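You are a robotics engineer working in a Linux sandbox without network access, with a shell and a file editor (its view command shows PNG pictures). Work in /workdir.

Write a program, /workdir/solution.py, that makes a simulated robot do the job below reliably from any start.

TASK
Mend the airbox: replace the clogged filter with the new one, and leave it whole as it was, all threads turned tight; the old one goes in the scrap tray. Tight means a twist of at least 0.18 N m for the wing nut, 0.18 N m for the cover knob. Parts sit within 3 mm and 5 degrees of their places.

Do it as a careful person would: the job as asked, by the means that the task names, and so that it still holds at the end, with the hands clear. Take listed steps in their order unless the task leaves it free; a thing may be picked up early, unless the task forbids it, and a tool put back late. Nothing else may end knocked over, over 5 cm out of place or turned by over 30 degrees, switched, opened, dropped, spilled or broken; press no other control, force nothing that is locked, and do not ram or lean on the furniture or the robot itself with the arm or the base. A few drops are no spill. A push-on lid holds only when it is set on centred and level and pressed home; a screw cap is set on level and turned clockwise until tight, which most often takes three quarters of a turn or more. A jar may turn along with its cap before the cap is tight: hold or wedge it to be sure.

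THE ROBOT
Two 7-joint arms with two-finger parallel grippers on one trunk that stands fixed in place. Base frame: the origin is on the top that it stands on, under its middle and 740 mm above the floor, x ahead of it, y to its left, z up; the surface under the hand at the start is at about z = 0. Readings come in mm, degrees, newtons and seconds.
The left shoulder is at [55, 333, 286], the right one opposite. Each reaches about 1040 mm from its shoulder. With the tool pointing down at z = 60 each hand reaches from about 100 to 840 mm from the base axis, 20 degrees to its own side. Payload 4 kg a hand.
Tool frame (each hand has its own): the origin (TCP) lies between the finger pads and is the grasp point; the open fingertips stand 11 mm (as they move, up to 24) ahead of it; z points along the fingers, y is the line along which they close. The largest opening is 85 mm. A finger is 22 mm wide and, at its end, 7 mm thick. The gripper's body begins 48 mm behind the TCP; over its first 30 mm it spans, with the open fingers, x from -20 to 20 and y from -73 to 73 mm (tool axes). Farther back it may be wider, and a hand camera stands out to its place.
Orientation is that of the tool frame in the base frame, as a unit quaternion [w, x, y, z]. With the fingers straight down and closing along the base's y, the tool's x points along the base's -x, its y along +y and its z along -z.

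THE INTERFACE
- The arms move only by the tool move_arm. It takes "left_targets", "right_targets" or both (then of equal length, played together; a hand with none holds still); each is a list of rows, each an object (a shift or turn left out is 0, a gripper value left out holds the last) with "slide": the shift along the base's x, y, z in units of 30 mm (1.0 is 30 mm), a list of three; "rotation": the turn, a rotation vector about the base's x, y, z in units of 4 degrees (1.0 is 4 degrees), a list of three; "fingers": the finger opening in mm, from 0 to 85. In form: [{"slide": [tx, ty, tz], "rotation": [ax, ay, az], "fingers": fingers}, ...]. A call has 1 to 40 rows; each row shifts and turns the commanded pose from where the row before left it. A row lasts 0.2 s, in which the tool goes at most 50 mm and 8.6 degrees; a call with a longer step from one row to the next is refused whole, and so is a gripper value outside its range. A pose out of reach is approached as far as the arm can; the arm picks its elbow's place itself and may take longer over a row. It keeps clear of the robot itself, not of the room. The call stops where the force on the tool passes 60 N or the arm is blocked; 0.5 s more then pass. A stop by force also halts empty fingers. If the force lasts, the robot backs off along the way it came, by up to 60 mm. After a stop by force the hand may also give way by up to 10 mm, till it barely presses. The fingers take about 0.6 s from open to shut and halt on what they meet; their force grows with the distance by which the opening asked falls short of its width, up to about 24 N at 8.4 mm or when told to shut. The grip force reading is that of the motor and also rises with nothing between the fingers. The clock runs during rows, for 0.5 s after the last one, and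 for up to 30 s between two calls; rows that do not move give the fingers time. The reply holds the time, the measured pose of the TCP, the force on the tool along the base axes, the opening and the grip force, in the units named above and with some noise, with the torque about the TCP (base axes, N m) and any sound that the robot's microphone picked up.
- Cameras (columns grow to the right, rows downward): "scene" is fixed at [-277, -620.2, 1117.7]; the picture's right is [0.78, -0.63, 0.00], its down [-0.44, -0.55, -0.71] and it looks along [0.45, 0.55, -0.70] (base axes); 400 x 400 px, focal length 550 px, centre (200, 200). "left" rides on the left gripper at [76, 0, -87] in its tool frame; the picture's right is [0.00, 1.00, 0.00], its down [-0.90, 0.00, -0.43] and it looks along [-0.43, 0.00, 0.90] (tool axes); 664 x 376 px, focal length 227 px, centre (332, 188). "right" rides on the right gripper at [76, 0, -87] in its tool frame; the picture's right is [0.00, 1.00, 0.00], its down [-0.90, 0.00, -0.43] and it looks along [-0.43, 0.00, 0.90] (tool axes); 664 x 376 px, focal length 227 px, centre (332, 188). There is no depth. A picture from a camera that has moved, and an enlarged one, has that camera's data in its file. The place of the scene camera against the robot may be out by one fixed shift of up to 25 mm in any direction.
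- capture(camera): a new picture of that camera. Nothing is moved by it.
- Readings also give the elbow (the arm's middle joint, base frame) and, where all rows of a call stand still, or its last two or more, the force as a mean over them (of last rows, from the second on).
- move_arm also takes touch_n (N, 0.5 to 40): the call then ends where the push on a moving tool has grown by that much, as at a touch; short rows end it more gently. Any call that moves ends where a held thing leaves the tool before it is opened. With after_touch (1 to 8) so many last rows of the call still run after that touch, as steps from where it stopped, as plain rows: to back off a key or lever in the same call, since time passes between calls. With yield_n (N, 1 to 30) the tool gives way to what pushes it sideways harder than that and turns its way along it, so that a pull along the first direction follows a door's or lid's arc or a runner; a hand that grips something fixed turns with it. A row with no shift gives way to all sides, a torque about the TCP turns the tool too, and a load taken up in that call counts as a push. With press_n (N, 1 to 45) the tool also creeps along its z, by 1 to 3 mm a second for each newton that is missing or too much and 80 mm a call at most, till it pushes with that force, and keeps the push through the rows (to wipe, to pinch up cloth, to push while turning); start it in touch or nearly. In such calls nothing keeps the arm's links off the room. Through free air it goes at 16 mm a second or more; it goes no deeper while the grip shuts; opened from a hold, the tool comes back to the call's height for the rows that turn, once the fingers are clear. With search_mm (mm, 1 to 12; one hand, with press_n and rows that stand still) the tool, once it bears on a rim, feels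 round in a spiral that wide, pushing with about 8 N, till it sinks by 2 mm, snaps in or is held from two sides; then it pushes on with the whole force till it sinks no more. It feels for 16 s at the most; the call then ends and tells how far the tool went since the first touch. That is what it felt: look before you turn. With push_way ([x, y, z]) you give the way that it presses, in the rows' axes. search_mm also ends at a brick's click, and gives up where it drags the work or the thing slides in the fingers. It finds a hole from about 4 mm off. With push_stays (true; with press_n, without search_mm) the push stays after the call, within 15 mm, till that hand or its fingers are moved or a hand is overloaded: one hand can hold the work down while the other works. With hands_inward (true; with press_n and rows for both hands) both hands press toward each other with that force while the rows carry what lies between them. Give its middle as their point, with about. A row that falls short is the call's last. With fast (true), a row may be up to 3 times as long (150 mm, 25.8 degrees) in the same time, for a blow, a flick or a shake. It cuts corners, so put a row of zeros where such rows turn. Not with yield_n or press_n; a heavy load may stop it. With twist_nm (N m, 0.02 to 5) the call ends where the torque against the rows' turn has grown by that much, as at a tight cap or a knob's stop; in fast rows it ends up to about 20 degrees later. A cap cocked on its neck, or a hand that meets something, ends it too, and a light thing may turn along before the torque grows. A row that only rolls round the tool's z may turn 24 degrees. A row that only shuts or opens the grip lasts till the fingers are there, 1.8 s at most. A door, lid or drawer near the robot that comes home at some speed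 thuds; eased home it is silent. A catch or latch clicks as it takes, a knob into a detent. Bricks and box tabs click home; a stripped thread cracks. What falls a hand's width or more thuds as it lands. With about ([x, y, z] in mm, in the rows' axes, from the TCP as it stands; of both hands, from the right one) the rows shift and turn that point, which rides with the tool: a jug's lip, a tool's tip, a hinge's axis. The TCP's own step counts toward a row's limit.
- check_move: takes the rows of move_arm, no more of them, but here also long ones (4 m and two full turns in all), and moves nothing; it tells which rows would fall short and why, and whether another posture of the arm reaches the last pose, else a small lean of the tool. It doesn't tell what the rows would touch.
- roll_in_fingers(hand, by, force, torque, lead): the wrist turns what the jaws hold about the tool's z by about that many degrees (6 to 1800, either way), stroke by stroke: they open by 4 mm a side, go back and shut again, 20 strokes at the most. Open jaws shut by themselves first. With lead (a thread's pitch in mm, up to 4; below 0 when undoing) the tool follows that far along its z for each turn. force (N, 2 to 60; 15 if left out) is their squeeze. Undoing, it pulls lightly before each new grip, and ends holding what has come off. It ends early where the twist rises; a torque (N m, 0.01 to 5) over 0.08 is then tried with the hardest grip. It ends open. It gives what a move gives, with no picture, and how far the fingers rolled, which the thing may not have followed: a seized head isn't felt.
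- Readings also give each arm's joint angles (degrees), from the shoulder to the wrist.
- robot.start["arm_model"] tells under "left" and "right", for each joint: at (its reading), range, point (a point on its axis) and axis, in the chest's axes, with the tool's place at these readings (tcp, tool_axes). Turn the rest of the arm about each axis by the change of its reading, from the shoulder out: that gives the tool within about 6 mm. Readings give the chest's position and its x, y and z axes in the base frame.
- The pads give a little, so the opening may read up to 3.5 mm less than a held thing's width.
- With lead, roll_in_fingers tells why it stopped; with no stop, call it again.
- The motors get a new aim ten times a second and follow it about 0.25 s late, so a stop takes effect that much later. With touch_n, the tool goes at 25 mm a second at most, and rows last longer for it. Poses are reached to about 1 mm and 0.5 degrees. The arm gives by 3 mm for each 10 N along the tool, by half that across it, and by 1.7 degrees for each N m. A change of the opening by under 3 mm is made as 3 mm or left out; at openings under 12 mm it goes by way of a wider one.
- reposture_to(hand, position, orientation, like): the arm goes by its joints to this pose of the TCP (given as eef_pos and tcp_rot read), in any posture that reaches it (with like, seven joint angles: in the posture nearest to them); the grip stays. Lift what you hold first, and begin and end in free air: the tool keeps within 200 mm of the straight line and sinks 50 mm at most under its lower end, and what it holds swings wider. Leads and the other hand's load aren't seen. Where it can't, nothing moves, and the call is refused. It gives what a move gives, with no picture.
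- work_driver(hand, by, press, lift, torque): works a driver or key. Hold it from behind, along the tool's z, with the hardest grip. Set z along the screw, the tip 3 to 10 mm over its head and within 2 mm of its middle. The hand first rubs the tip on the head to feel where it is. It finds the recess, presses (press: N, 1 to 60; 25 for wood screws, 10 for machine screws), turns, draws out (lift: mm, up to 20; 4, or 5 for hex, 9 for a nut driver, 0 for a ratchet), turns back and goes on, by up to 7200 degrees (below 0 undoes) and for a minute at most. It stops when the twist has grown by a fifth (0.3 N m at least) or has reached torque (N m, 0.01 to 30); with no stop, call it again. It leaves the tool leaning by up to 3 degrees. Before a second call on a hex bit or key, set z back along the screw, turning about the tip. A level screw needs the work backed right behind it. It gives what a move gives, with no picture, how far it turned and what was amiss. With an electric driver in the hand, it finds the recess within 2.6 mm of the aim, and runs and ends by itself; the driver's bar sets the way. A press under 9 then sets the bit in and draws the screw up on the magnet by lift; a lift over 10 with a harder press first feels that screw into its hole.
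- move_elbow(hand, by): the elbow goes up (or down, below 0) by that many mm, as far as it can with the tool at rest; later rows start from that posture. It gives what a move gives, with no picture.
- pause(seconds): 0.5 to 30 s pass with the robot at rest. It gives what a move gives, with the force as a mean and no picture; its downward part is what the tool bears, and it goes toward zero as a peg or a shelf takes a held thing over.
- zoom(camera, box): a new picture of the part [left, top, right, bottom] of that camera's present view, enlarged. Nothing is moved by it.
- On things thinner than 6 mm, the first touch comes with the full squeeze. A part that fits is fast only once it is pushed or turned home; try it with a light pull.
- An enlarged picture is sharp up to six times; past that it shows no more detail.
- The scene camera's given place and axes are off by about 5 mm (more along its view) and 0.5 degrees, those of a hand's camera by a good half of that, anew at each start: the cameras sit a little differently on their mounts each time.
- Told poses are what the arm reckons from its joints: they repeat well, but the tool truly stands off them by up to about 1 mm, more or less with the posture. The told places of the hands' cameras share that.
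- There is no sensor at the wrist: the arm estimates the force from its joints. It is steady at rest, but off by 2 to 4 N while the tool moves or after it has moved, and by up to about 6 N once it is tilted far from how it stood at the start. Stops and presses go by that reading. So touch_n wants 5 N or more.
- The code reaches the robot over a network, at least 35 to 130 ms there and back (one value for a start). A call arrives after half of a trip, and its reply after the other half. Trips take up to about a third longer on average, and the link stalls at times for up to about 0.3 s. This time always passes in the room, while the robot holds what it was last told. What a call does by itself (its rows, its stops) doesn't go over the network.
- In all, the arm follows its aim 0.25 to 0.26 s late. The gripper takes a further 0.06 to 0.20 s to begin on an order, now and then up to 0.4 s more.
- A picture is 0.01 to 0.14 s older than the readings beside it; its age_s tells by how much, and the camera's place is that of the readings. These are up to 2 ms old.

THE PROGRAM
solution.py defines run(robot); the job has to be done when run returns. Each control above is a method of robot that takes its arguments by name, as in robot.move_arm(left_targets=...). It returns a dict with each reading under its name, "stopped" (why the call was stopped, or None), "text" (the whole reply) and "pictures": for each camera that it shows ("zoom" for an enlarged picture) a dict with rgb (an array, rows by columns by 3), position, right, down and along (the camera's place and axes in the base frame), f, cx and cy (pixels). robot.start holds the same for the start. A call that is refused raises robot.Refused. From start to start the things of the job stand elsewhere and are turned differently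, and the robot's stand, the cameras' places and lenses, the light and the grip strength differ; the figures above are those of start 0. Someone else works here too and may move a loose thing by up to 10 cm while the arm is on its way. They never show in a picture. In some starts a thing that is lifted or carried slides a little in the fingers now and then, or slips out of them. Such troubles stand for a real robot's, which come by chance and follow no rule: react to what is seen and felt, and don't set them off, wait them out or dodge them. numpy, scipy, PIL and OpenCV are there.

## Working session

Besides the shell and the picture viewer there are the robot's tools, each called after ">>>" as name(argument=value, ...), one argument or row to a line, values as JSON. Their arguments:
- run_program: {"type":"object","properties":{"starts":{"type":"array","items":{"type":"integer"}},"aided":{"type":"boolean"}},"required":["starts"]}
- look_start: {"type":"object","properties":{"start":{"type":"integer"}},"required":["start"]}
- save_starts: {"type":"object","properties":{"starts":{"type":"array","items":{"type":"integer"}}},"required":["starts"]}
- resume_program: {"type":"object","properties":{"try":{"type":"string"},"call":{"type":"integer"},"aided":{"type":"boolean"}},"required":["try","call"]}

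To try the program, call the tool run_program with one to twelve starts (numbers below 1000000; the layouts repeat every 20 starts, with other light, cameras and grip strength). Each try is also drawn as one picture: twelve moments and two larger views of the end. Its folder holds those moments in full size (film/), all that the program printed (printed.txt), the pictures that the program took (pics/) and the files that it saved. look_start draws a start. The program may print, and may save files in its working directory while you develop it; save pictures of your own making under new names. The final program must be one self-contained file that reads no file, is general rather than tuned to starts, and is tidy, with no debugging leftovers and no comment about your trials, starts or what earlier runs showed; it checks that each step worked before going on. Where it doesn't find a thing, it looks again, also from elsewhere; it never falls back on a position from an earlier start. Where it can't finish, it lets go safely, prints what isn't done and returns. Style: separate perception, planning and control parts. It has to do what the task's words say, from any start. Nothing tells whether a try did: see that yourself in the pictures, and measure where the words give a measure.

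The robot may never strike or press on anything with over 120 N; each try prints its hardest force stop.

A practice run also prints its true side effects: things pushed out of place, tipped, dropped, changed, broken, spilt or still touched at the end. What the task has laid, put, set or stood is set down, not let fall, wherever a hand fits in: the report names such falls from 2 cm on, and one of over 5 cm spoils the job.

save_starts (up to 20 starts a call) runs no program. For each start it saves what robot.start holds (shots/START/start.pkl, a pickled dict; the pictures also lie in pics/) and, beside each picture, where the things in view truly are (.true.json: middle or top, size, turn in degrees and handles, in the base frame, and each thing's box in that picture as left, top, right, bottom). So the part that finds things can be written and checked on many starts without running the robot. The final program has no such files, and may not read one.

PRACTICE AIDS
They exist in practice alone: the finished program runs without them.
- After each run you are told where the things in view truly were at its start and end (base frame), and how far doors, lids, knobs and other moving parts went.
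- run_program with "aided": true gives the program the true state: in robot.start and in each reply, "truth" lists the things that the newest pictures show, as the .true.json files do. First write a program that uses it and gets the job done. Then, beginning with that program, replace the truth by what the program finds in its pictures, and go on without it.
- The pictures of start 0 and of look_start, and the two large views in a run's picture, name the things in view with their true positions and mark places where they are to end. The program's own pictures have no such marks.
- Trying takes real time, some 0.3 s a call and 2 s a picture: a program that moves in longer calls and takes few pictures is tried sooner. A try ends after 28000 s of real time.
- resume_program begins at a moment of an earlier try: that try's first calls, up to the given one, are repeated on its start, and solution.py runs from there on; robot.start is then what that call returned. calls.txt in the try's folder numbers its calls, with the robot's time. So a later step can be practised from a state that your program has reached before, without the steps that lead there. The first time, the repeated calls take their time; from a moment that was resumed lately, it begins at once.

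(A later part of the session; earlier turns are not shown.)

View /workdir/dev/hand_all0.png

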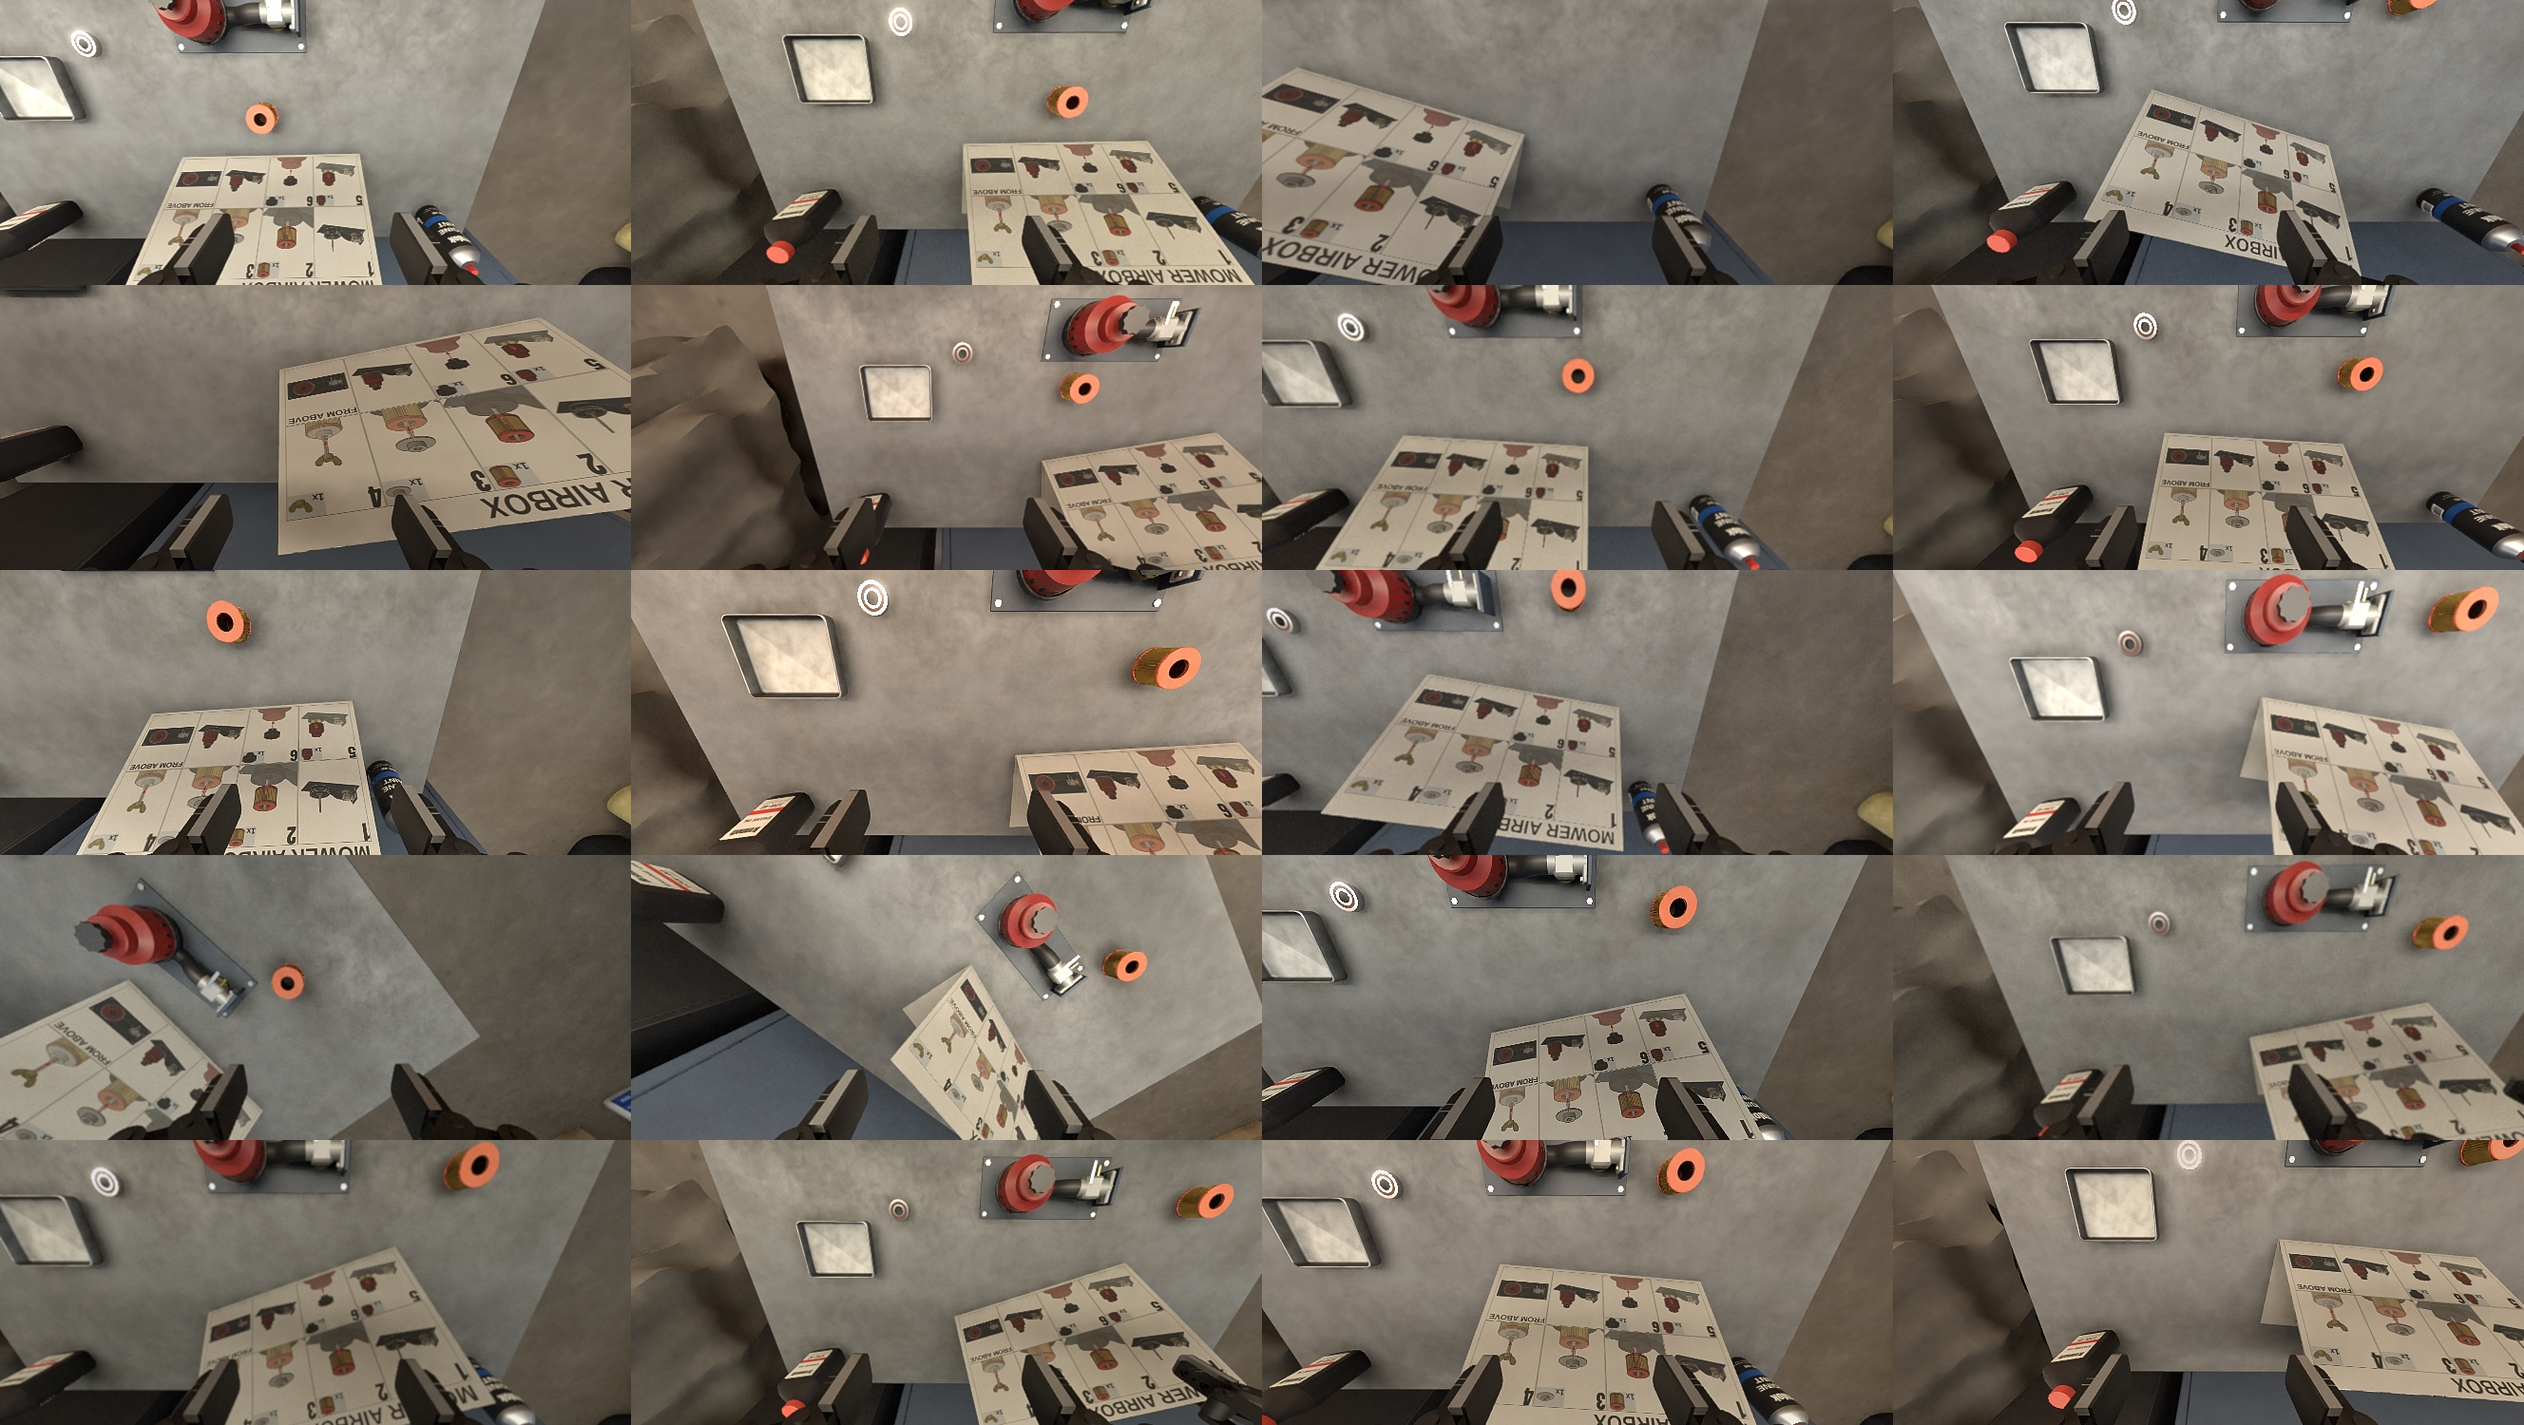

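```bash
cd /workdir; cat > dev/base.py <<'E'
import numpy as np, cv2, pickle
from scipy.spatial.transform import Rotation as Rot

DOWN = np.diag([-1.0, 1.0, -1.0])
def rz(d): return Rot.from_euler('z', d, degrees=True).as_matrix()
def ry(d): return Rot.from_euler('y', d, degrees=True).as_matrix()
def rx(d): return Rot.from_euler('x', d, degrees=True).as_matrix()
def q2m(q): return Rot.from_quat([q[1], q[2], q[3], q[0]]).as_matrix()
def m2q(m):
    x,y,z,w = Rot.from_matrix(m).as_quat(); return [w,x,y,z]

class Arm:
    def __init__(s, robot, side, st):
        s.r, s.side, s.st = robot, side, st
    def get(s,k): return s.st['last'][f'{s.side}_{k}']
    @property
    def p(s): return np.array(s.get('eef_pos'),float)
    @property
    def R(s): return q2m(s.get('tcp_rot'))
    def rows(s, p, R=None, step=45, rstep=8, fingers=None):
        d = np.asarray(p,float)-s.p
        rv = np.zeros(3) if R is None else Rot.from_matrix(R@s.R.T).as_rotvec(degrees=True)
        n = int(max(1,np.ceil(np.linalg.norm(d)/step),np.ceil(np.linalg.norm(rv)/rstep)))
        row = dict(slide=list(d/n/30), rotation=list(rv/n/4))
        if fingers is not None: row['fingers']=fingers
        return [dict(row) for _ in range(n)]
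    def send(s, rows, **kw):
        for i in range(0,len(rows),40):
            r = s.r.move_arm(**{f'{s.side}_targets':rows[i:i+40]}, **kw)
            s.st['last']=r
        return r
    def go(s,p,R=None,step=45,rstep=8,fingers=None,**kw):
        return s.send(s.rows(p,R,step,rstep,fingers),**kw)
    def grip(s,w,n=1):
        return s.send([dict(fingers=w)]+[{}]*(n-1))
    def show(s,tag=''):
        l=s.st['last']
        print(tag, s.side, 't',l['time_s'],'p',s.get('eef_pos'),'q',s.get('tcp_rot'),'F',s.get('contact_force'),'M',s.get('moment'),'w',s.get('width'),'g',s.get('grasp_force'),'J',s.get('joint angles'),'stop',l.get('stopped'))
def save(pic,name):
    cv2.imwrite(name+'.png',np.ascontiguousarray(pic['rgb'][...,::-1]))
    pickle.dump(pic,open(name+'.pkl','wb'))
def look_at(target, dist, yaw, pitch):
    """tool pose with camera at dist from target; pitch = camera angle below the horizon"""
    R = rz(yaw)@ry(-(90-25.5-pitch))@DOWN
    along = R@np.array([-0.43,0,0.903])
    cam = np.asarray(target,float)-along*dist
    return cam-R@np.array([76,0,-87.]), R
E
cat > dev/e1.py <<'E'
def run(robot):
    import os; print(os.getcwd())
    st={'last':robot.start}
    L,Rr=Arm(robot,'left',st),Arm(robot,'right',st)
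    print(robot.start.keys()); print(robot.start.get('truth'))
    r=Rr.go([400,-300,400]); print(r.keys(), r['pictures'].keys()); print(r['text'])
    p,R=look_at([590,242,133],300,0,35)
    L.go(p,R); L.show()
    c=robot.capture(camera='left'); print(c['text'], c.keys())
    save(c['pictures']['left'],'leaf')
    for i,b in enumerate([[150,60,340,200],[330,60,520,200],[150,170,340,310],[330,170,520,310]]):
        z=robot.zoom(camera='left',box=b); print(z['text']); print({k:(v.shape if k=='rgb' else v) for k,v in z['pictures']['zoom'].items()})
        save(z['pictures']['zoom'],f'leafz{i}')
    L.go([250,150,300],DOWN); L.show()
    save(robot.capture(camera='left')['pictures']['left'],'box0')
    L.go([250,150,200],DOWN); L.show()
    save(robot.capture(camera='left')['pictures']['left'],'box1')
    p,R=look_at([250,150,100],220,90,25)
    Rr.go(p+[0,0,100],R); Rr.show()
    Rr.go(p,R); Rr.show()
    save(robot.capture(camera='right')['pictures']['right'],'box2')
    z=robot.zoom(camera='right',box=[232,88,432,288]); save(z['pictures']['zoom'],'box2z')
E
cat > dev/mk.sh <<'E'
#!/bin/bash
cat dev/base.py "$@" > solution.py
E
chmod +x dev/mk.sh; dev/mk.sh dev/e1.py
```

```text
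(no output)
```

>>> run_program(
  starts=[0],
  aided=true,
)

```text
start 0: the program ran to its end; ended at 14 s after 15 calls; force stops 0; side effects: none; picture: runs/002_start0/film.png
truly, at the start (base frame, mm): new filter middle [425.0, 236.0, 25.0], turned -55.0 degrees; airbox cover middle [250.0, 150.0, 80.0], turned -90.0 degrees; cover knob middle [250.0, 150.0, 136.0], turned -90.0 degrees; scrap tray top [370.0, -230.0, 4.0], turned -90.0 degrees; leaflet middle [612.0, 242.0, 133.0], turned -89.0 degrees; ball bearing middle [290.0, -90.0, 7.0], turned -85.0 degrees
truly, at the end (base frame, mm): new filter middle [425.0, 236.0, 25.0], turned -55.0 degrees; airbox cover middle [250.0, 150.0, 80.0], turned -90.0 degrees; cover knob middle [250.0, 150.0, 136.0], turned -90.0 degrees; scrap tray top [370.0, -230.0, 4.0], turned -90.0 degrees; ball bearing middle [290.0, -90.0, 7.0], turned -85.0 degrees; scrap tray middle [370.0, -230.0, 15.0], turned -90.0 degrees; leaflet middle [612.0, 242.0, 133.0], turned -89.0 degrees
ight_grasp_force: 0.0
right_joint angles: [7.7, 3.4, 3.4, 85.9, -0.4, 90.7, 175.6]
right_elbow: [86.0, -332.1, 705.8]
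right joints allow a turn about the tool's z of: [350.0, 0.0]
chest position: [0.1, -0.0, 285.8]
chest axes: [[1.0, -0.0001, 0.0], [0.0001, 1.0, 0.0], [0.0, 0.0, 1.0]]
 left t 3.7 p [453.4, 242.4, 266.3] q [0.254, -0.002, 0.967, 0.002] F [-0.3, 0.8, -0.1] M [-0.23, -0.04, -0.03] w 85.2 g 0.1 J [-57.9, 20.3, -95.2, 122.3, 54.4, 46.1, 111.7] stop None
taken dict_keys(['stopped', 'text', 'taken', 'truth', 'pictures'])
2.69 times; it has an f, cx and cy of its own
{'position': array([343.8, 242.1, 304. ]), 'right': array([-1.3e-03,  1.0e+00,  1.0e-04]), 'down': array([5.746e-01, 7.000e-04, 8.185e-01]), 'along': array([ 0.8184,  0.0011, -0.5746]), 'f': 609.7, 'cx': 565.7, 'cy': 343.8, 'age_s': 0.036, 'rgb': (376, 664, 3)}
2.69 times; it has an f, cx and cy of its own
{'position': array([343.8, 242.2, 304. ]), 'right': array([-1.e-03,  1.e+00, -3.e-04]), 'down': array([5.746e-01, 8.000e-04, 8.184e-01]), 'along': array([ 8.184e-01,  7.000e-04, -5.746e-01]), 'f': 609.7, 'cx': 82.2, 'cy': 343.8, 'age_s': 0.029, 'rgb': (376, 664, 3)}
2.69 times; it has an f, cx and cy of its own
{'position': array([343.9, 242.2, 304. ]), 'right': array([-7.e-04,  1.e+00, -7.e-04]), 'down': array([0.5746, 0.0009, 0.8185]), 'along': array([ 8.185e-01,  2.000e-04, -5.746e-01]), 'f': 609.7, 'cx': 565.7, 'cy': 48.3, 'age_s': 0.022, 'rgb': (376, 664, 3)}
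2.69 times; it has an f, cx and cy of its own
{'position': array([343.9, 242.2, 304. ]), 'right': array([-5.e-04,  1.e+00, -9.e-04]), 'down': array([0.5745, 0.001 , 0.8185]), 'along': array([ 8.185e-01, -1.000e-04, -5.745e-01]), 'f': 609.7, 'cx': 82.2, 'cy': 48.3, 'age_s': 0.049, 'rgb': (376, 664, 3)}
 left t 6.0 p [249.6, 149.4, 300.3] q [0.0, 0.001, 1.0, -0.003] F [0.3, 1.2, -2.4] M [-0.11, 0.04, -0.06] w 85.2 g 0.0 J [-47.6, 18.6, -109.0, 111.5, 18.0, 75.2, 113.1] stop None
 left t 7.3 p [249.6, 150.0, 199.6] q [-0.002, 0.001, 1.0, -0.001] F [-0.5, -0.5, -0.2] M [0.05, -0.02, -0.05] w 85.2 g 0.2 J [-26.5, 18.1, -83.3, 125.0, 21.8, 54.9, 110.6] stop None
 right t 12.2 p [249.1, 65.5, 274.6] q [-0.237, 0.668, -0.663, -0.239] F [-2.0, -0.7, -0.7] M [-0.09, -0.37, -0.31] w 85.2 g 0.1 J [-17.2, 42.2, -100.7, 122.5, 57.4, 34.9, 159.1] stop None
 right t 13.9 p [250.5, 64.3, 173.6] q [0.238, -0.663, 0.669, 0.238] F [-1.6, -2.2, -0.7] M [0.05, -0.32, -0.06] w 85.2 g 0.1 J [-4.8, 39.0, -73.2, 132.7, 98.1, 14.3, 123.6] stop None
```

```bash
cd /workdir; ls -R runs/002_start0 | head -80; cat runs/002_start0/calls.txt; head -c 3500 runs/002_start0/printed.txt
```

```text
runs/002_start0:
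box0.pkl
box0.png
box1.pkl
box1.png
box2.pkl
box2.png
box2z.pkl
box2z.png
calls.txt
film
film.png
leaf.pkl
leaf.png
leafz0.pkl
leafz0.png
leafz1.pkl
leafz1.png
leafz2.pkl
leafz2.png
leafz3.pkl
leafz3.png
pics
printed.txt
solution.py

runs/002_start0/film:
00_0s.png
01_0s.png
02_6s.png
03_6s.png
04_6s.png
05_6s.png
06_12s.png
07_12s.png
08_12s.png
09_12s.png
10_14s.png
11_14s.png

runs/002_start0/pics:
000_left.json
000_left.png
000_right.json
000_right.png
000_scene.json
000_scene.png
003_left.json
003_left.png
004_zoom.json
004_zoom.png
005_zoom.json
005_zoom.png
006_zoom.json
006_zoom.png
007_zoom.json
007_zoom.png
010_left.json
010_left.png
012_left.json
012_left.png
016_right.json
016_right.png
017_zoom.json
017_zoom.png
1 2.2 s move_arm
2 3.7 s move_arm
3 3.8 s capture
4 3.8 s zoom
5 3.9 s zoom
6 4.0 s zoom
7 4.0 s zoom
8 6.0 s move_arm
9 6.0 s capture
10 7.3 s move_arm
11 7.4 s capture
12 12.2 s move_arm
13 13.9 s move_arm
14 13.9 s capture
15 14.0 s zoom
/workdir/runs/002_start0
dict_keys(['stopped', 'text', 'time_s', 'left_eef_pos', 'left_tcp_rot', 'left_contact_force', 'left_moment', 'left_width', 'left_grasp_force', 'left_joint angles', 'left_elbow', 'right_eef_pos', 'right_tcp_rot', 'right_contact_force', 'right_moment', 'right_width', 'right_grasp_force', 'right_joint angles', 'right_elbow', 'chest position', 'chest axes', 'truth', 'pictures', 'arm_model'])
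[{'name': 'new filter', 'centre': [425.0, 236.0, 25.0], 'size': [58.0, 58.0, 50.0], 'yaw': -55.0, 'tilt': 0, 'foot_top_z': [0.0, 50.0]}, {'name': 'airbox cover', 'centre': [250.0, 150.0, 80.0], 'size': [82.0, 82.0, 88.0], 'yaw': -90.0, 'tilt': 0, 'foot_top_z': [36.0, 124.0]}, {'name': 'cover knob', 'centre': [250.0, 150.0, 136.0], 'size': [36.0, 35.0, 23.0], 'yaw': -90.0, 'tilt': 0, 'foot_top_z': [124.0, 147.0]}, {'name': 'scrap tray', 'top': [370.0, -230.0, 4.0], 'size': [140.0, 110.0], 'yaw': -90.0}, {'name': 'leaflet', 'centre': [612.0, 242.0, 133.0], 'size': [420.0, 193.0, 265.0], 'yaw': -89.0, 'tilt': 0, 'foot_top_z': [0.0, 265.0]}, {'name': 'ball bearing', 'centre': [290.0, -90.0, 7.0], 'size': [42.0, 42.0, 14.0], 'yaw': -85.0, 'tilt': 0, 'foot_top_z': [0.0, 14.0]}]
dict_keys(['stopped', 'text', 'time_s', 'left_eef_pos', 'left_tcp_rot', 'left_contact_force', 'left_moment', 'left_width', 'left_grasp_force', 'left_joint angles', 'left_elbow', 'right_eef_pos', 'right_tcp_rot', 'right_contact_force', 'right_moment', 'right_width', 'right_grasp_force', 'right_joint angles', 'right_elbow', "right joints allow a turn about the tool's z of", 'chest position', 'chest axes', 'truth', 'pictures']) dict_keys([])
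time_s: 2.2
left_eef_pos: [420.4, 344.4, 409.2]
left_tcp_rot: [0.0, -0.001, 1.0, 0.001]
left_contact_force: [0.0, -0.1, 0.1]
left_moment: [0.01, 0.0, -0.01]
left_width: 85.2
left_grasp_force: 0.0
left_joint angles: [-57.7, 24.4, -86.3, 79.4, 24.7, 98.2, 155.4]
left_elbow: [140.0, 478.1, 672.0]
right_eef_pos: [399.0, -300.6, 400.4]
right_tcp_rot: [0.001, 0.001, 1.0, 0.002]
right_contact_force: [1.2, 0.8, 0.5]
right_moment: [-0.3, 0.24, 0.0]
right_width: 85.2
right_grasp_force: 0.0
right_joint angles: [7.7, 3.4, 3.4, 85.9, -0.4, 90.7, 175.6]
right_elbow: [86.0, -332.1, 705.8]
right joints allow a turn about the tool's z of: [350.0, 0.0]
chest position: [0.1, -0.0, 285.8]
chest axes: [[1.0, -0.0001, 0.0], [0.0001, 1.0, 0.0], [0.0, 0.0, 1.0]]
 left t 3.7 p [453.4, 242.4, 266.3] q [0.254, -0.002, 0.967, 0.002] F [-0.3, 0.8, -0.1] M [-0.23, -0.04, -0.03] w 85.2 g 0.1 J [-57.9, 20.3, -95.2, 122.3, 54.4, 46.1, 111.7] stop None
taken dict_keys(['stopped', 'text', 'taken', 'truth', 'pictures'])
2.69 times; it has an f, cx and cy of its own
{'position': array([343.8, 242.1, 304. ]), 'right': array([-1.3e-03,  1.0e+00,  1.0e-04]), 'down': array([5.746e-01, 7.000e-04, 8.185e-01]), 'along': array([ 0.8184,  0.0011, -0.5746]), 'f': 609.7, 'cx': 565.7, 'cy': 343.8, 'age_s': 0.036, 'rgb': (376, 664, 3)}
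2.69 times; it has an f, cx and cy of its own
{'position': array([343.8, 242.2, 304. ]), 'right': array([-1.e-03,  1.e+00, -3.e-04]), 'down': array([5.746e-01, 8.000e-04, 8.184e-01]), 'along': array([ 8.184e-01,  7.000e-04, -5.746e-01]), 'f': 609.7, 'cx': 82.2, 'cy': 343.8, 'age_s': 0.029, 'rgb': (376, 664, 3)}
2.69 times; it has an f, cx and cy of its own
{'position': array([343.9, 242.2, 304. ]), 'right': array([-7.e-04,  1.e+00, -7.e-04]), 'down': array([0.5746, 0.0009, 0.8185]), 'along': array([ 8.185e-01,  2.000e-04, -5.746e-01]), 'f': 609
```

View /workdir/runs/002_start0/film.png

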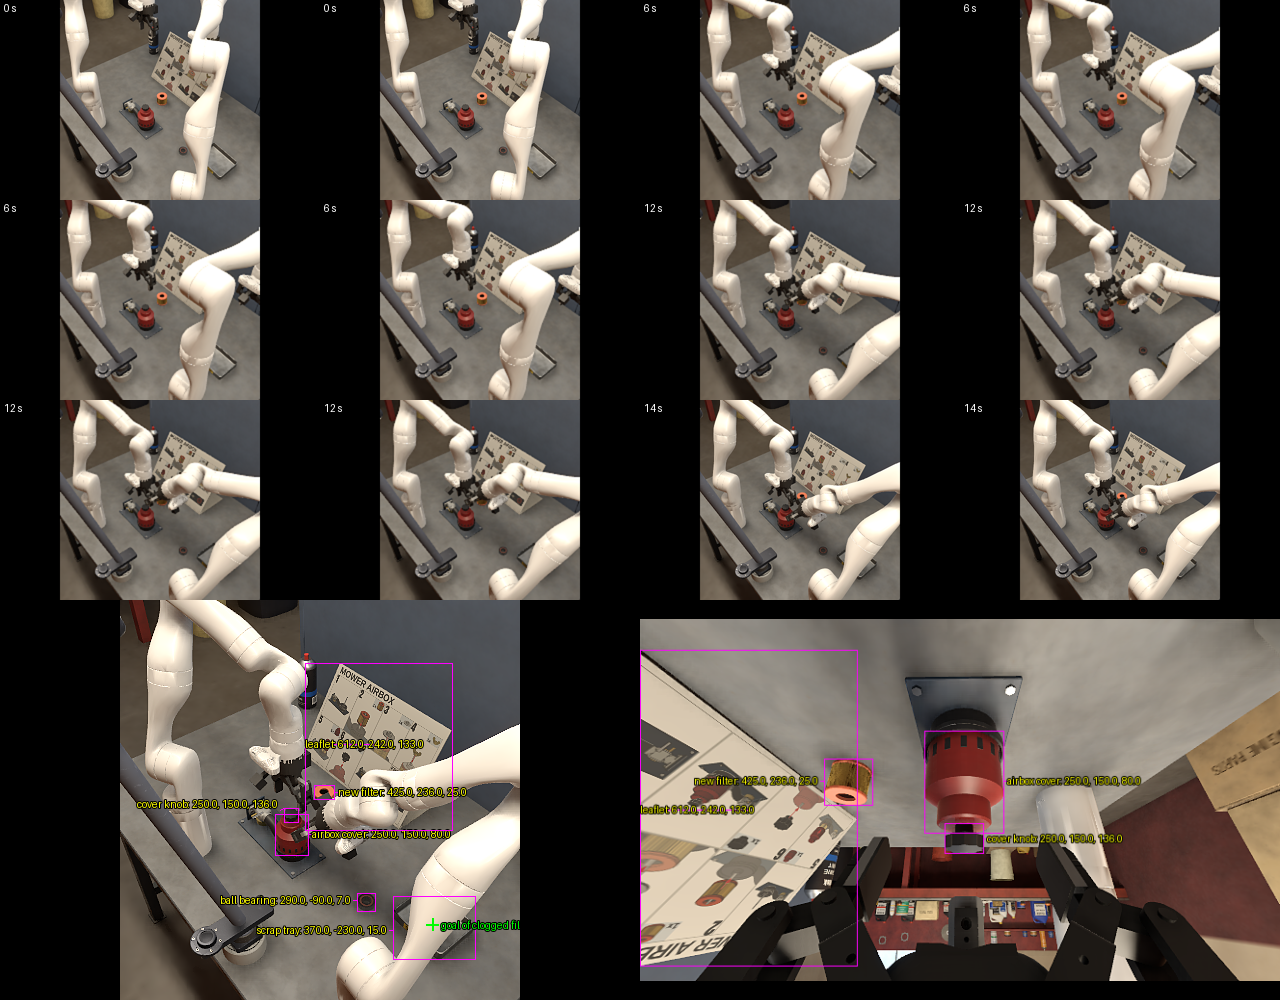

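```bash
cd /workdir/runs/002_start0; python3 -c "
import cv2,numpy as np
z=[cv2.imread(f'leafz{i}.png') for i in range(4)]
a=np.vstack([np.hstack(z[:2]),np.hstack(z[2:])])[::-1,::-1]
cv2.imwrite('/workdir/dev/v.png',a)
z=[cv2.imread(f'{i}.png') for i in ('leaf','box0','box1','box2z')]
a=np.vstack([np.hstack(z[:2]),np.hstack(z[2:])])[::-1,::-1]
cv2.imwrite('/workdir/dev/v2.png',a)
"
```

```text
(no output)
```

View /workdir/dev/v.png

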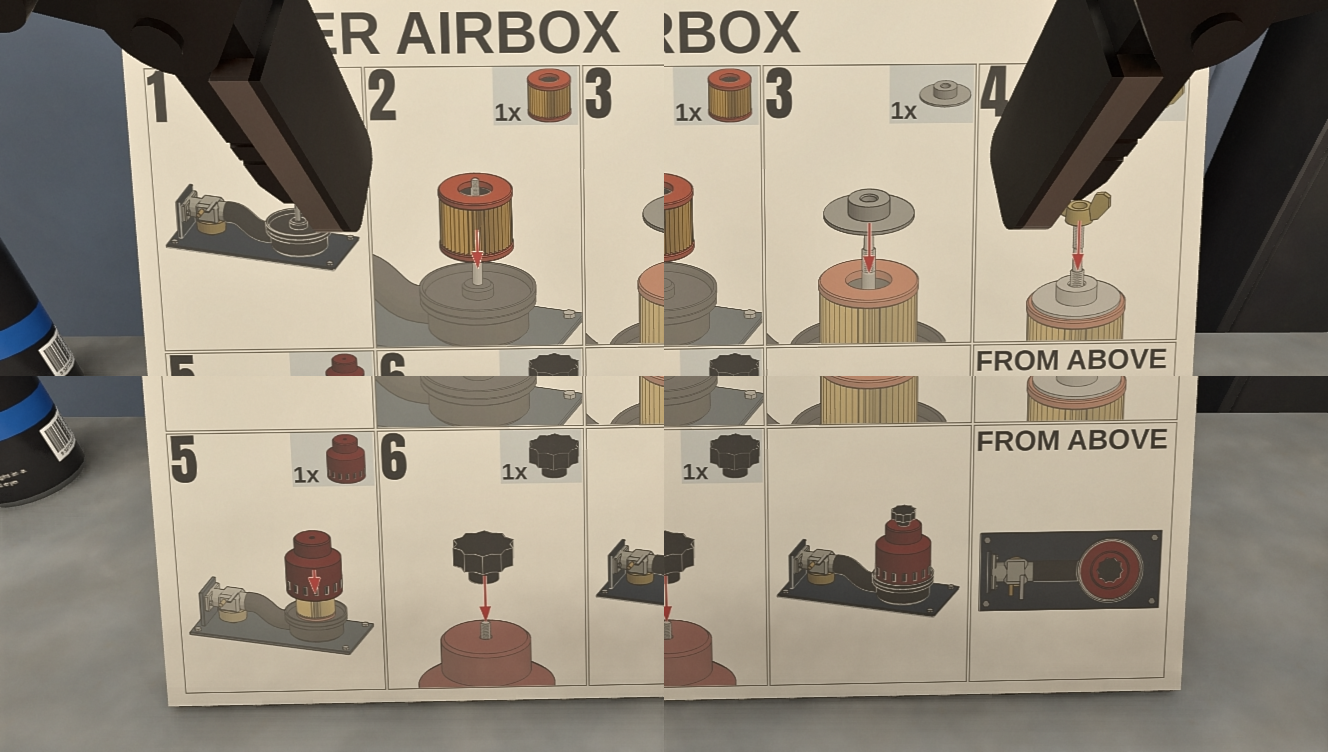

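View /workdir/dev/v2.png

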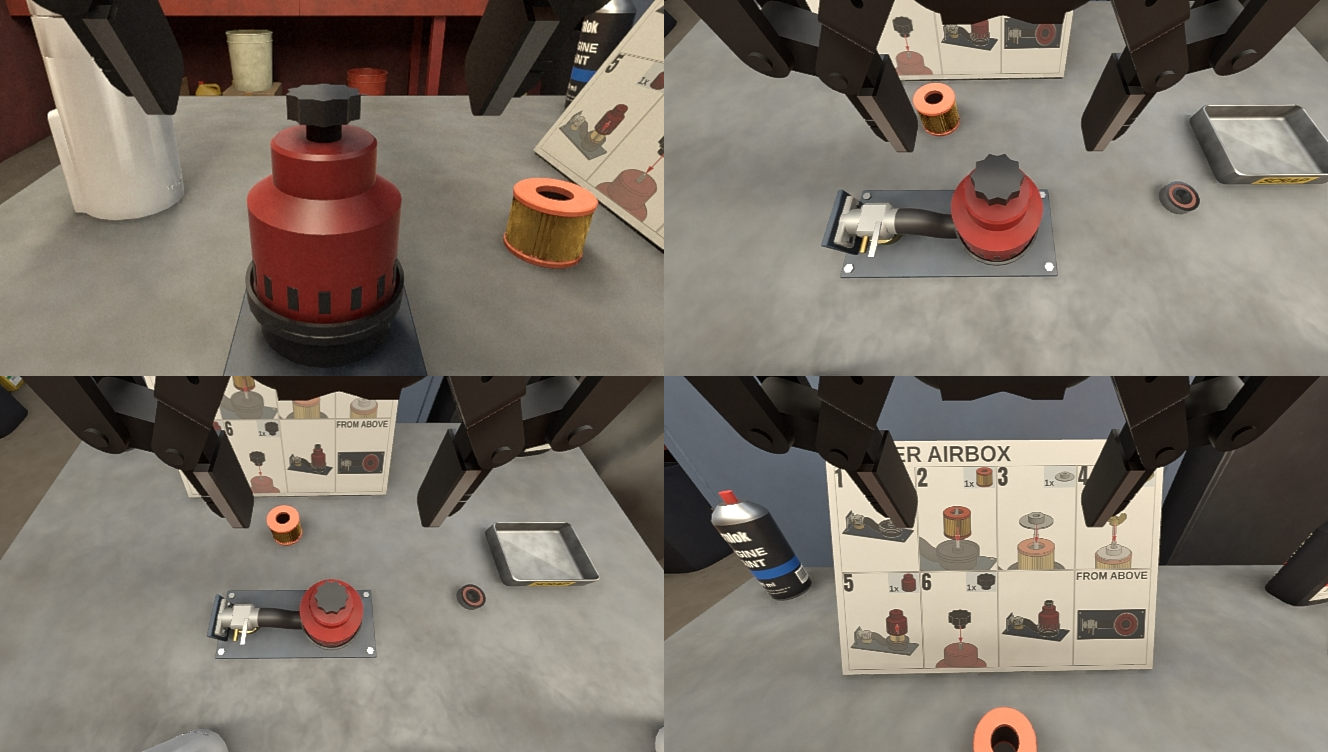

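```bash
cd /workdir; cat >> dev/base.py <<'E'
def proj(pic,P):
    d=np.asarray(P,float)-pic['position']
    z=d@pic['along']
    return np.stack([pic['cx']+pic['f']*(d@pic['right'])/z, pic['cy']+pic['f']*(d@pic['down'])/z],-1)
def zoom_on(robot,cam,P,mm,name=None):
    pic=robot.capture(camera=cam)['pictures'][cam]
    u,v=proj(pic,P); h=pic['f']*mm/((np.asarray(P)-pic['position'])@pic['along'])
    H,W=pic['rgb'].shape[:2]
    z=robot.zoom(camera=cam,box=[int(max(0,u-h)),int(max(0,v-h)),int(min(W,u+h)),int(min(H,v+h))])
    if name: save(z['pictures']['zoom'],name)
    return z['pictures']['zoom']
def truth(r):
    for t in r.get('truth',[]):
        if t['name'] not in ('leaflet','scrap tray','ball bearing','spray can','oil bottle'): print('   T',t)
def said(r):
    print('   said:',[l for l in r['text'].split('\n') if not l.startswith(('left_','right_','chest','time_s'))], r.get('stopped'))
E
cat > dev/e2.py <<'E'
def run(robot):
    st={'last':robot.start}
    L,Rr=Arm(robot,'left',st),Arm(robot,'right',st)
    Rr.go([400,-300,400])
    p,R=look_at([250,150,110],260,90,12)
    Rr.go(p+[0,0,150],R); Rr.go(p,R); Rr.show()
    L.go([250,150,300],DOWN); L.go([250,150,185],DOWN,fingers=55); L.show()
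    zoom_on(robot,'left',[250,150,147],30,'knob_top')
    zoom_on(robot,'right',[250,150,85],80,'side0')
    L.go([250,150,153],DOWN); L.show()
    L.grip(0); L.show()
    zoom_on(robot,'right',[250,150,140],35,'side1')
    for i in range(4):
        r=robot.roll_in_fingers(hand='left',by=-360,lead=-1.0,force=20); st['last']=r; L.show(); said(r)
        zoom_on(robot,'right',[250,150,140],35,f'side2_{i}')
        truth(robot.capture(camera='right'))
        if r['left_grasp_force']>5: break
E
dev/mk.sh dev/e2.py
```

```text
(no output)
```

>>> run_program(
  starts=[0],
  aided=true,
)

```text
start 0: the program ran to its end; ended at 148 s after 29 calls; force stops 0; side effects: none; picture: runs/003_start0/film.png
truly, at the start (base frame, mm): new filter middle [425.0, 236.0, 25.0], turned -55.0 degrees; airbox cover middle [250.0, 150.0, 80.0], turned -90.0 degrees; cover knob middle [250.0, 150.0, 136.0], turned -90.0 degrees; scrap tray top [370.0, -230.0, 4.0], turned -90.0 degrees; leaflet middle [612.0, 242.0, 133.0], turned -89.0 degrees; ball bearing middle [290.0, -90.0, 7.0], turned -85.0 degrees
truly, at the end (base frame, mm): new filter middle [425.0, 236.0, 25.0], turned -55.0 degrees; airbox cover middle [250.0, 150.0, 80.0], turned -90.0 degrees; cover knob middle [250.0, 150.0, 140.0], turned -88.0 degrees; scrap tray top [370.0, -230.0, 4.0], turned -90.0 degrees; ball bearing middle [290.0, -90.0, 7.0], turned -85.0 degrees; scrap tray middle [370.0, -230.0, 15.0], turned -90.0 degrees; leaflet middle [612.0, 242.0, 133.0], turned -89.0 degrees
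 22.5] stop None
   said: ['fingers rolled: -360.0', 'strokes: 3'] None
   T {'name': 'new filter', 'centre': [425.0, 236.0, 25.0], 'size': [58.0, 58.0, 50.0], 'yaw': -55.0, 'tilt': 0, 'foot_top_z': [0.0, 50.0]}
   T {'name': 'airbox cover', 'centre': [250.0, 150.0, 80.0], 'size': [82.0, 82.0, 88.0], 'yaw': -90.0, 'tilt': 0, 'foot_top_z': [36.0, 124.0]}
   T {'name': 'cover knob', 'centre': [250.0, 150.0, 137.0], 'size': [36.0, 35.0, 23.0], 'yaw': -90.0, 'tilt': 0, 'foot_top_z': [125.0, 148.0]}
 left t 70.3 p [249.0, 149.4, 155.6] q [0.006, -0.003, 1.0, 0.01] F [0.4, 0.7, -0.7] M [-0.21, -0.1, 0.16] w 53.6 g 0.0 J [-87.9, -75.6, -54.7, 130.1, -54.8, 104.3, -132.7] stop None
   said: ['fingers rolled: -360.0', 'strokes: 3'] None
   T {'name': 'new filter', 'centre': [425.0, 236.0, 25.0], 'size': [58.0, 58.0, 50.0], 'yaw': -55.0, 'tilt': 0, 'foot_top_z': [0.0, 50.0]}
   T {'name': 'airbox cover', 'centre': [250.0, 150.0, 80.0], 'size': [82.0, 82.0, 88.0], 'yaw': -90.0, 'tilt': 0, 'foot_top_z': [36.0, 124.0]}
   T {'name': 'cover knob', 'centre': [250.0, 150.0, 138.0], 'size': [36.0, 35.0, 23.0], 'yaw': -89.0, 'tilt': 0, 'foot_top_z': [126.0, 149.0]}
 left t 111.2 p [250.3, 149.7, 156.5] q [0.003, 0.008, 1.0, 0.006] F [-0.6, 0.6, -1.5] M [-0.11, 0.04, 0.1] w 53.6 g 0.1 J [-76.7, -49.8, -75.0, 129.7, -49.4, 74.2, -152.9] stop None
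   said: ['fingers rolled: -360.0', 'strokes: 3'] None
   T {'name': 'new filter', 'centre': [425.0, 236.0, 25.0], 'size': [58.0, 58.0, 50.0], 'yaw': -55.0, 'tilt': 0, 'foot_top_z': [0.0, 50.0]}
   T {'name': 'airbox cover', 'centre': [250.0, 150.0, 80.0], 'size': [82.0, 82.0, 88.0], 'yaw': -90.0, 'tilt': 0, 'foot_top_z': [36.0, 124.0]}
   T {'name': 'cover knob', 'centre': [250.0, 150.0, 139.0], 'size': [36.0, 35.0, 23.0], 'yaw': -88.0, 'tilt': 0, 'foot_top_z': [127.0, 150.0]}
 left t 148.2 p [249.1, 149.9, 158.0] q [-0.002, 0.007, 1.0, 0.002] F [-0.1, 0.4, -0.2] M [-0.19, 0.07, 0.07] w 53.6 g 0.2 J [-80.7, -59.2, -67.6, 129.7, -52.5, 85.7, -144.1] stop None
   said: ['fingers rolled: -360.0', 'strokes: 3'] None
   T {'name': 'new filter', 'centre': [425.0, 236.0, 25.0], 'size': [58.0, 58.0, 50.0], 'yaw': -55.0, 'tilt': 0, 'foot_top_z': [0.0, 50.0]}
   T {'name': 'airbox cover', 'centre': [250.0, 150.0, 80.0], 'size': [82.0, 82.0, 88.0], 'yaw': -90.0, 'tilt': 0, 'foot_top_z': [36.0, 124.0]}
   T {'name': 'cover knob', 'centre': [250.0, 150.0, 140.0], 'size': [36.0, 35.0, 23.0], 'yaw': -88.0, 'tilt': 0, 'foot_top_z': [128.0, 151.0]}
```

```bash
cd /workdir; cat > dev/m.py <<'E'
#!/usr/bin/env python3
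# montage: m.py dir cols name...   (rotated 180 so that up is up)
import sys,cv2,numpy as np,glob,os
d,c=sys.argv[1],int(sys.argv[2])
fs=[]
for n in sys.argv[3:]:
    fs+=sorted(glob.glob(f'{d}/{n}.png'))
ims=[]
for f in fs:
    im=cv2.imread(f)
    if not os.environ.get('NOFLIP'): im=np.ascontiguousarray(im[::-1,::-1])
    if os.environ.get('SQ'):
        h,w=im.shape[:2]; im=np.ascontiguousarray(im[:,(w-h)//2:(w+h)//2]) if w>h else im
    s=float(os.environ.get('S',1))
    if s!=1: im=cv2.resize(im,None,fx=s,fy=s,interpolation=cv2.INTER_AREA if s<1 else cv2.INTER_CUBIC)
    cv2.putText(im,os.path.basename(f)[:-4],(4,14),0,0.5,(0,255,0),1); ims.append(im)
H=max(i.shape[0] for i in ims); W=max(i.shape[1] for i in ims)
out=np.zeros((H*((len(ims)+c-1)//c),W*c,3),np.uint8)
for k,i in enumerate(ims): out[k//c*H:k//c*H+i.shape[0],k%c*W:k%c*W+i.shape[1]]=i
cv2.imwrite('/workdir/dev/v.png',out); print(out.shape)
E
chmod +x dev/m.py; grep -v '   T ' runs/003_start0/printed.txt; dev/m.py runs/003_start0 2 knob_top side0 side1 side2_3
```

```text
 right t 9.7 p [253.2, 11.8, 181.9] q [-0.309, 0.637, -0.632, -0.315] F [-1.1, -1.6, 1.1] M [-0.26, -0.37, 0.13] w 85.2 g 0.1 J [-24.2, 61.0, -88.2, 145.0, 126.8, 25.9, 112.9] stop None
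 left t 13.0 p [250.3, 149.5, 185.5] q [-0.001, -0.001, 1.0, -0.002] F [-0.9, 0.2, 1.3] M [-0.16, -0.08, 0.26] w 55.2 g 0.1 J [-82.6, -9.9, -114.1, 126.8, -12.2, 49.8, 156.0] stop None
 left t 13.9 p [250.0, 150.2, 152.6] q [-0.001, 0.004, 1.0, -0.002] F [-1.5, 0.4, -1.3] M [-0.18, -0.22, 0.18] w 55.2 g 0.0 J [-89.1, -15.3, -117.8, 130.6, -20.0, 43.9, 165.4] stop None
 left t 15.4 p [249.8, 150.7, 152.7] q [-0.001, 0.004, 1.0, -0.001] F [-1.1, 4.4, 2.4] M [-0.59, 0.02, 0.24] w 36.4 g 24.2 J [-89.0, -15.3, -117.8, 130.6, -19.8, 44.0, 165.3] stop None
 left t 42.3 p [250.2, 150.2, 154.3] q [0.007, 1.0, 0.0, -0.001] F [-0.1, 0.4, -0.5] M [-0.05, 0.09, 0.02] w 53.6 g 0.1 J [-76.5, -42.7, -80.2, 130.6, -47.3, 67.4, 22.5] stop None
   said: ['fingers rolled: -360.0', 'strokes: 3'] None
 left t 70.3 p [249.0, 149.4, 155.6] q [0.006, -0.003, 1.0, 0.01] F [0.4, 0.7, -0.7] M [-0.21, -0.1, 0.16] w 53.6 g 0.0 J [-87.9, -75.6, -54.7, 130.1, -54.8, 104.3, -132.7] stop None
   said: ['fingers rolled: -360.0', 'strokes: 3'] None
 left t 111.2 p [250.3, 149.7, 156.5] q [0.003, 0.008, 1.0, 0.006] F [-0.6, 0.6, -1.5] M [-0.11, 0.04, 0.1] w 53.6 g 0.1 J [-76.7, -49.8, -75.0, 129.7, -49.4, 74.2, -152.9] stop None
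   said: ['fingers rolled: -360.0', 'strokes: 3'] None
 left t 148.2 p [249.1, 149.9, 158.0] q [-0.002, 0.007, 1.0, 0.002] F [-0.1, 0.4, -0.2] M [-0.19, 0.07, 0.07] w 53.6 g 0.2 J [-80.7, -59.2, -67.6, 129.7, -52.5, 85.7, -144.1] stop None
   said: ['fingers rolled: -360.0', 'strokes: 3'] None
(752, 1328, 3)
```

View /workdir/dev/v.png

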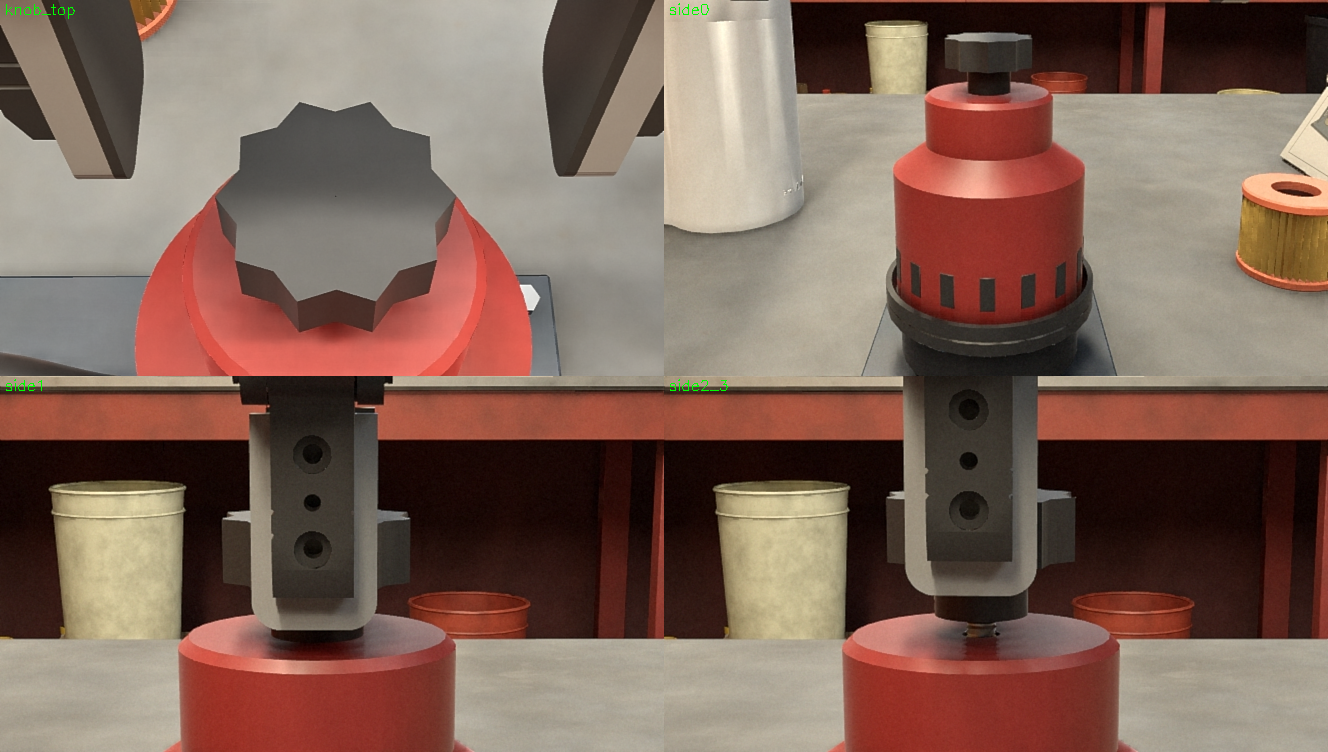

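```bash
cd /workdir; cat > dev/e3.py <<'E'
def run(robot):
    st={'last':robot.start}
    st['last']=robot.pause(seconds=0.5)
    L,Rr=Arm(robot,'left',st),Arm(robot,'right',st)
    for i in range(3):
        r=robot.roll_in_fingers(hand='left',by=-720,lead=-1.0,force=20); st['last']=r; L.show(); said(r)
        zoom_on(robot,'right',[250,150,140],35,f'side2_{i}')
        truth(robot.capture(camera='right'))
        if r['left_grasp_force']>5: break
    L.go(L.p+[0,0,25],step=10); L.show()
    zoom_on(robot,'right',[250,150,145],35,f'side3')
    zoom_on(robot,'left',L.p+[0,0,-20],35,f'side4')
    truth(robot.capture(camera='right'))
E
dev/mk.sh dev/e3.py
```

```text
(no output)
```

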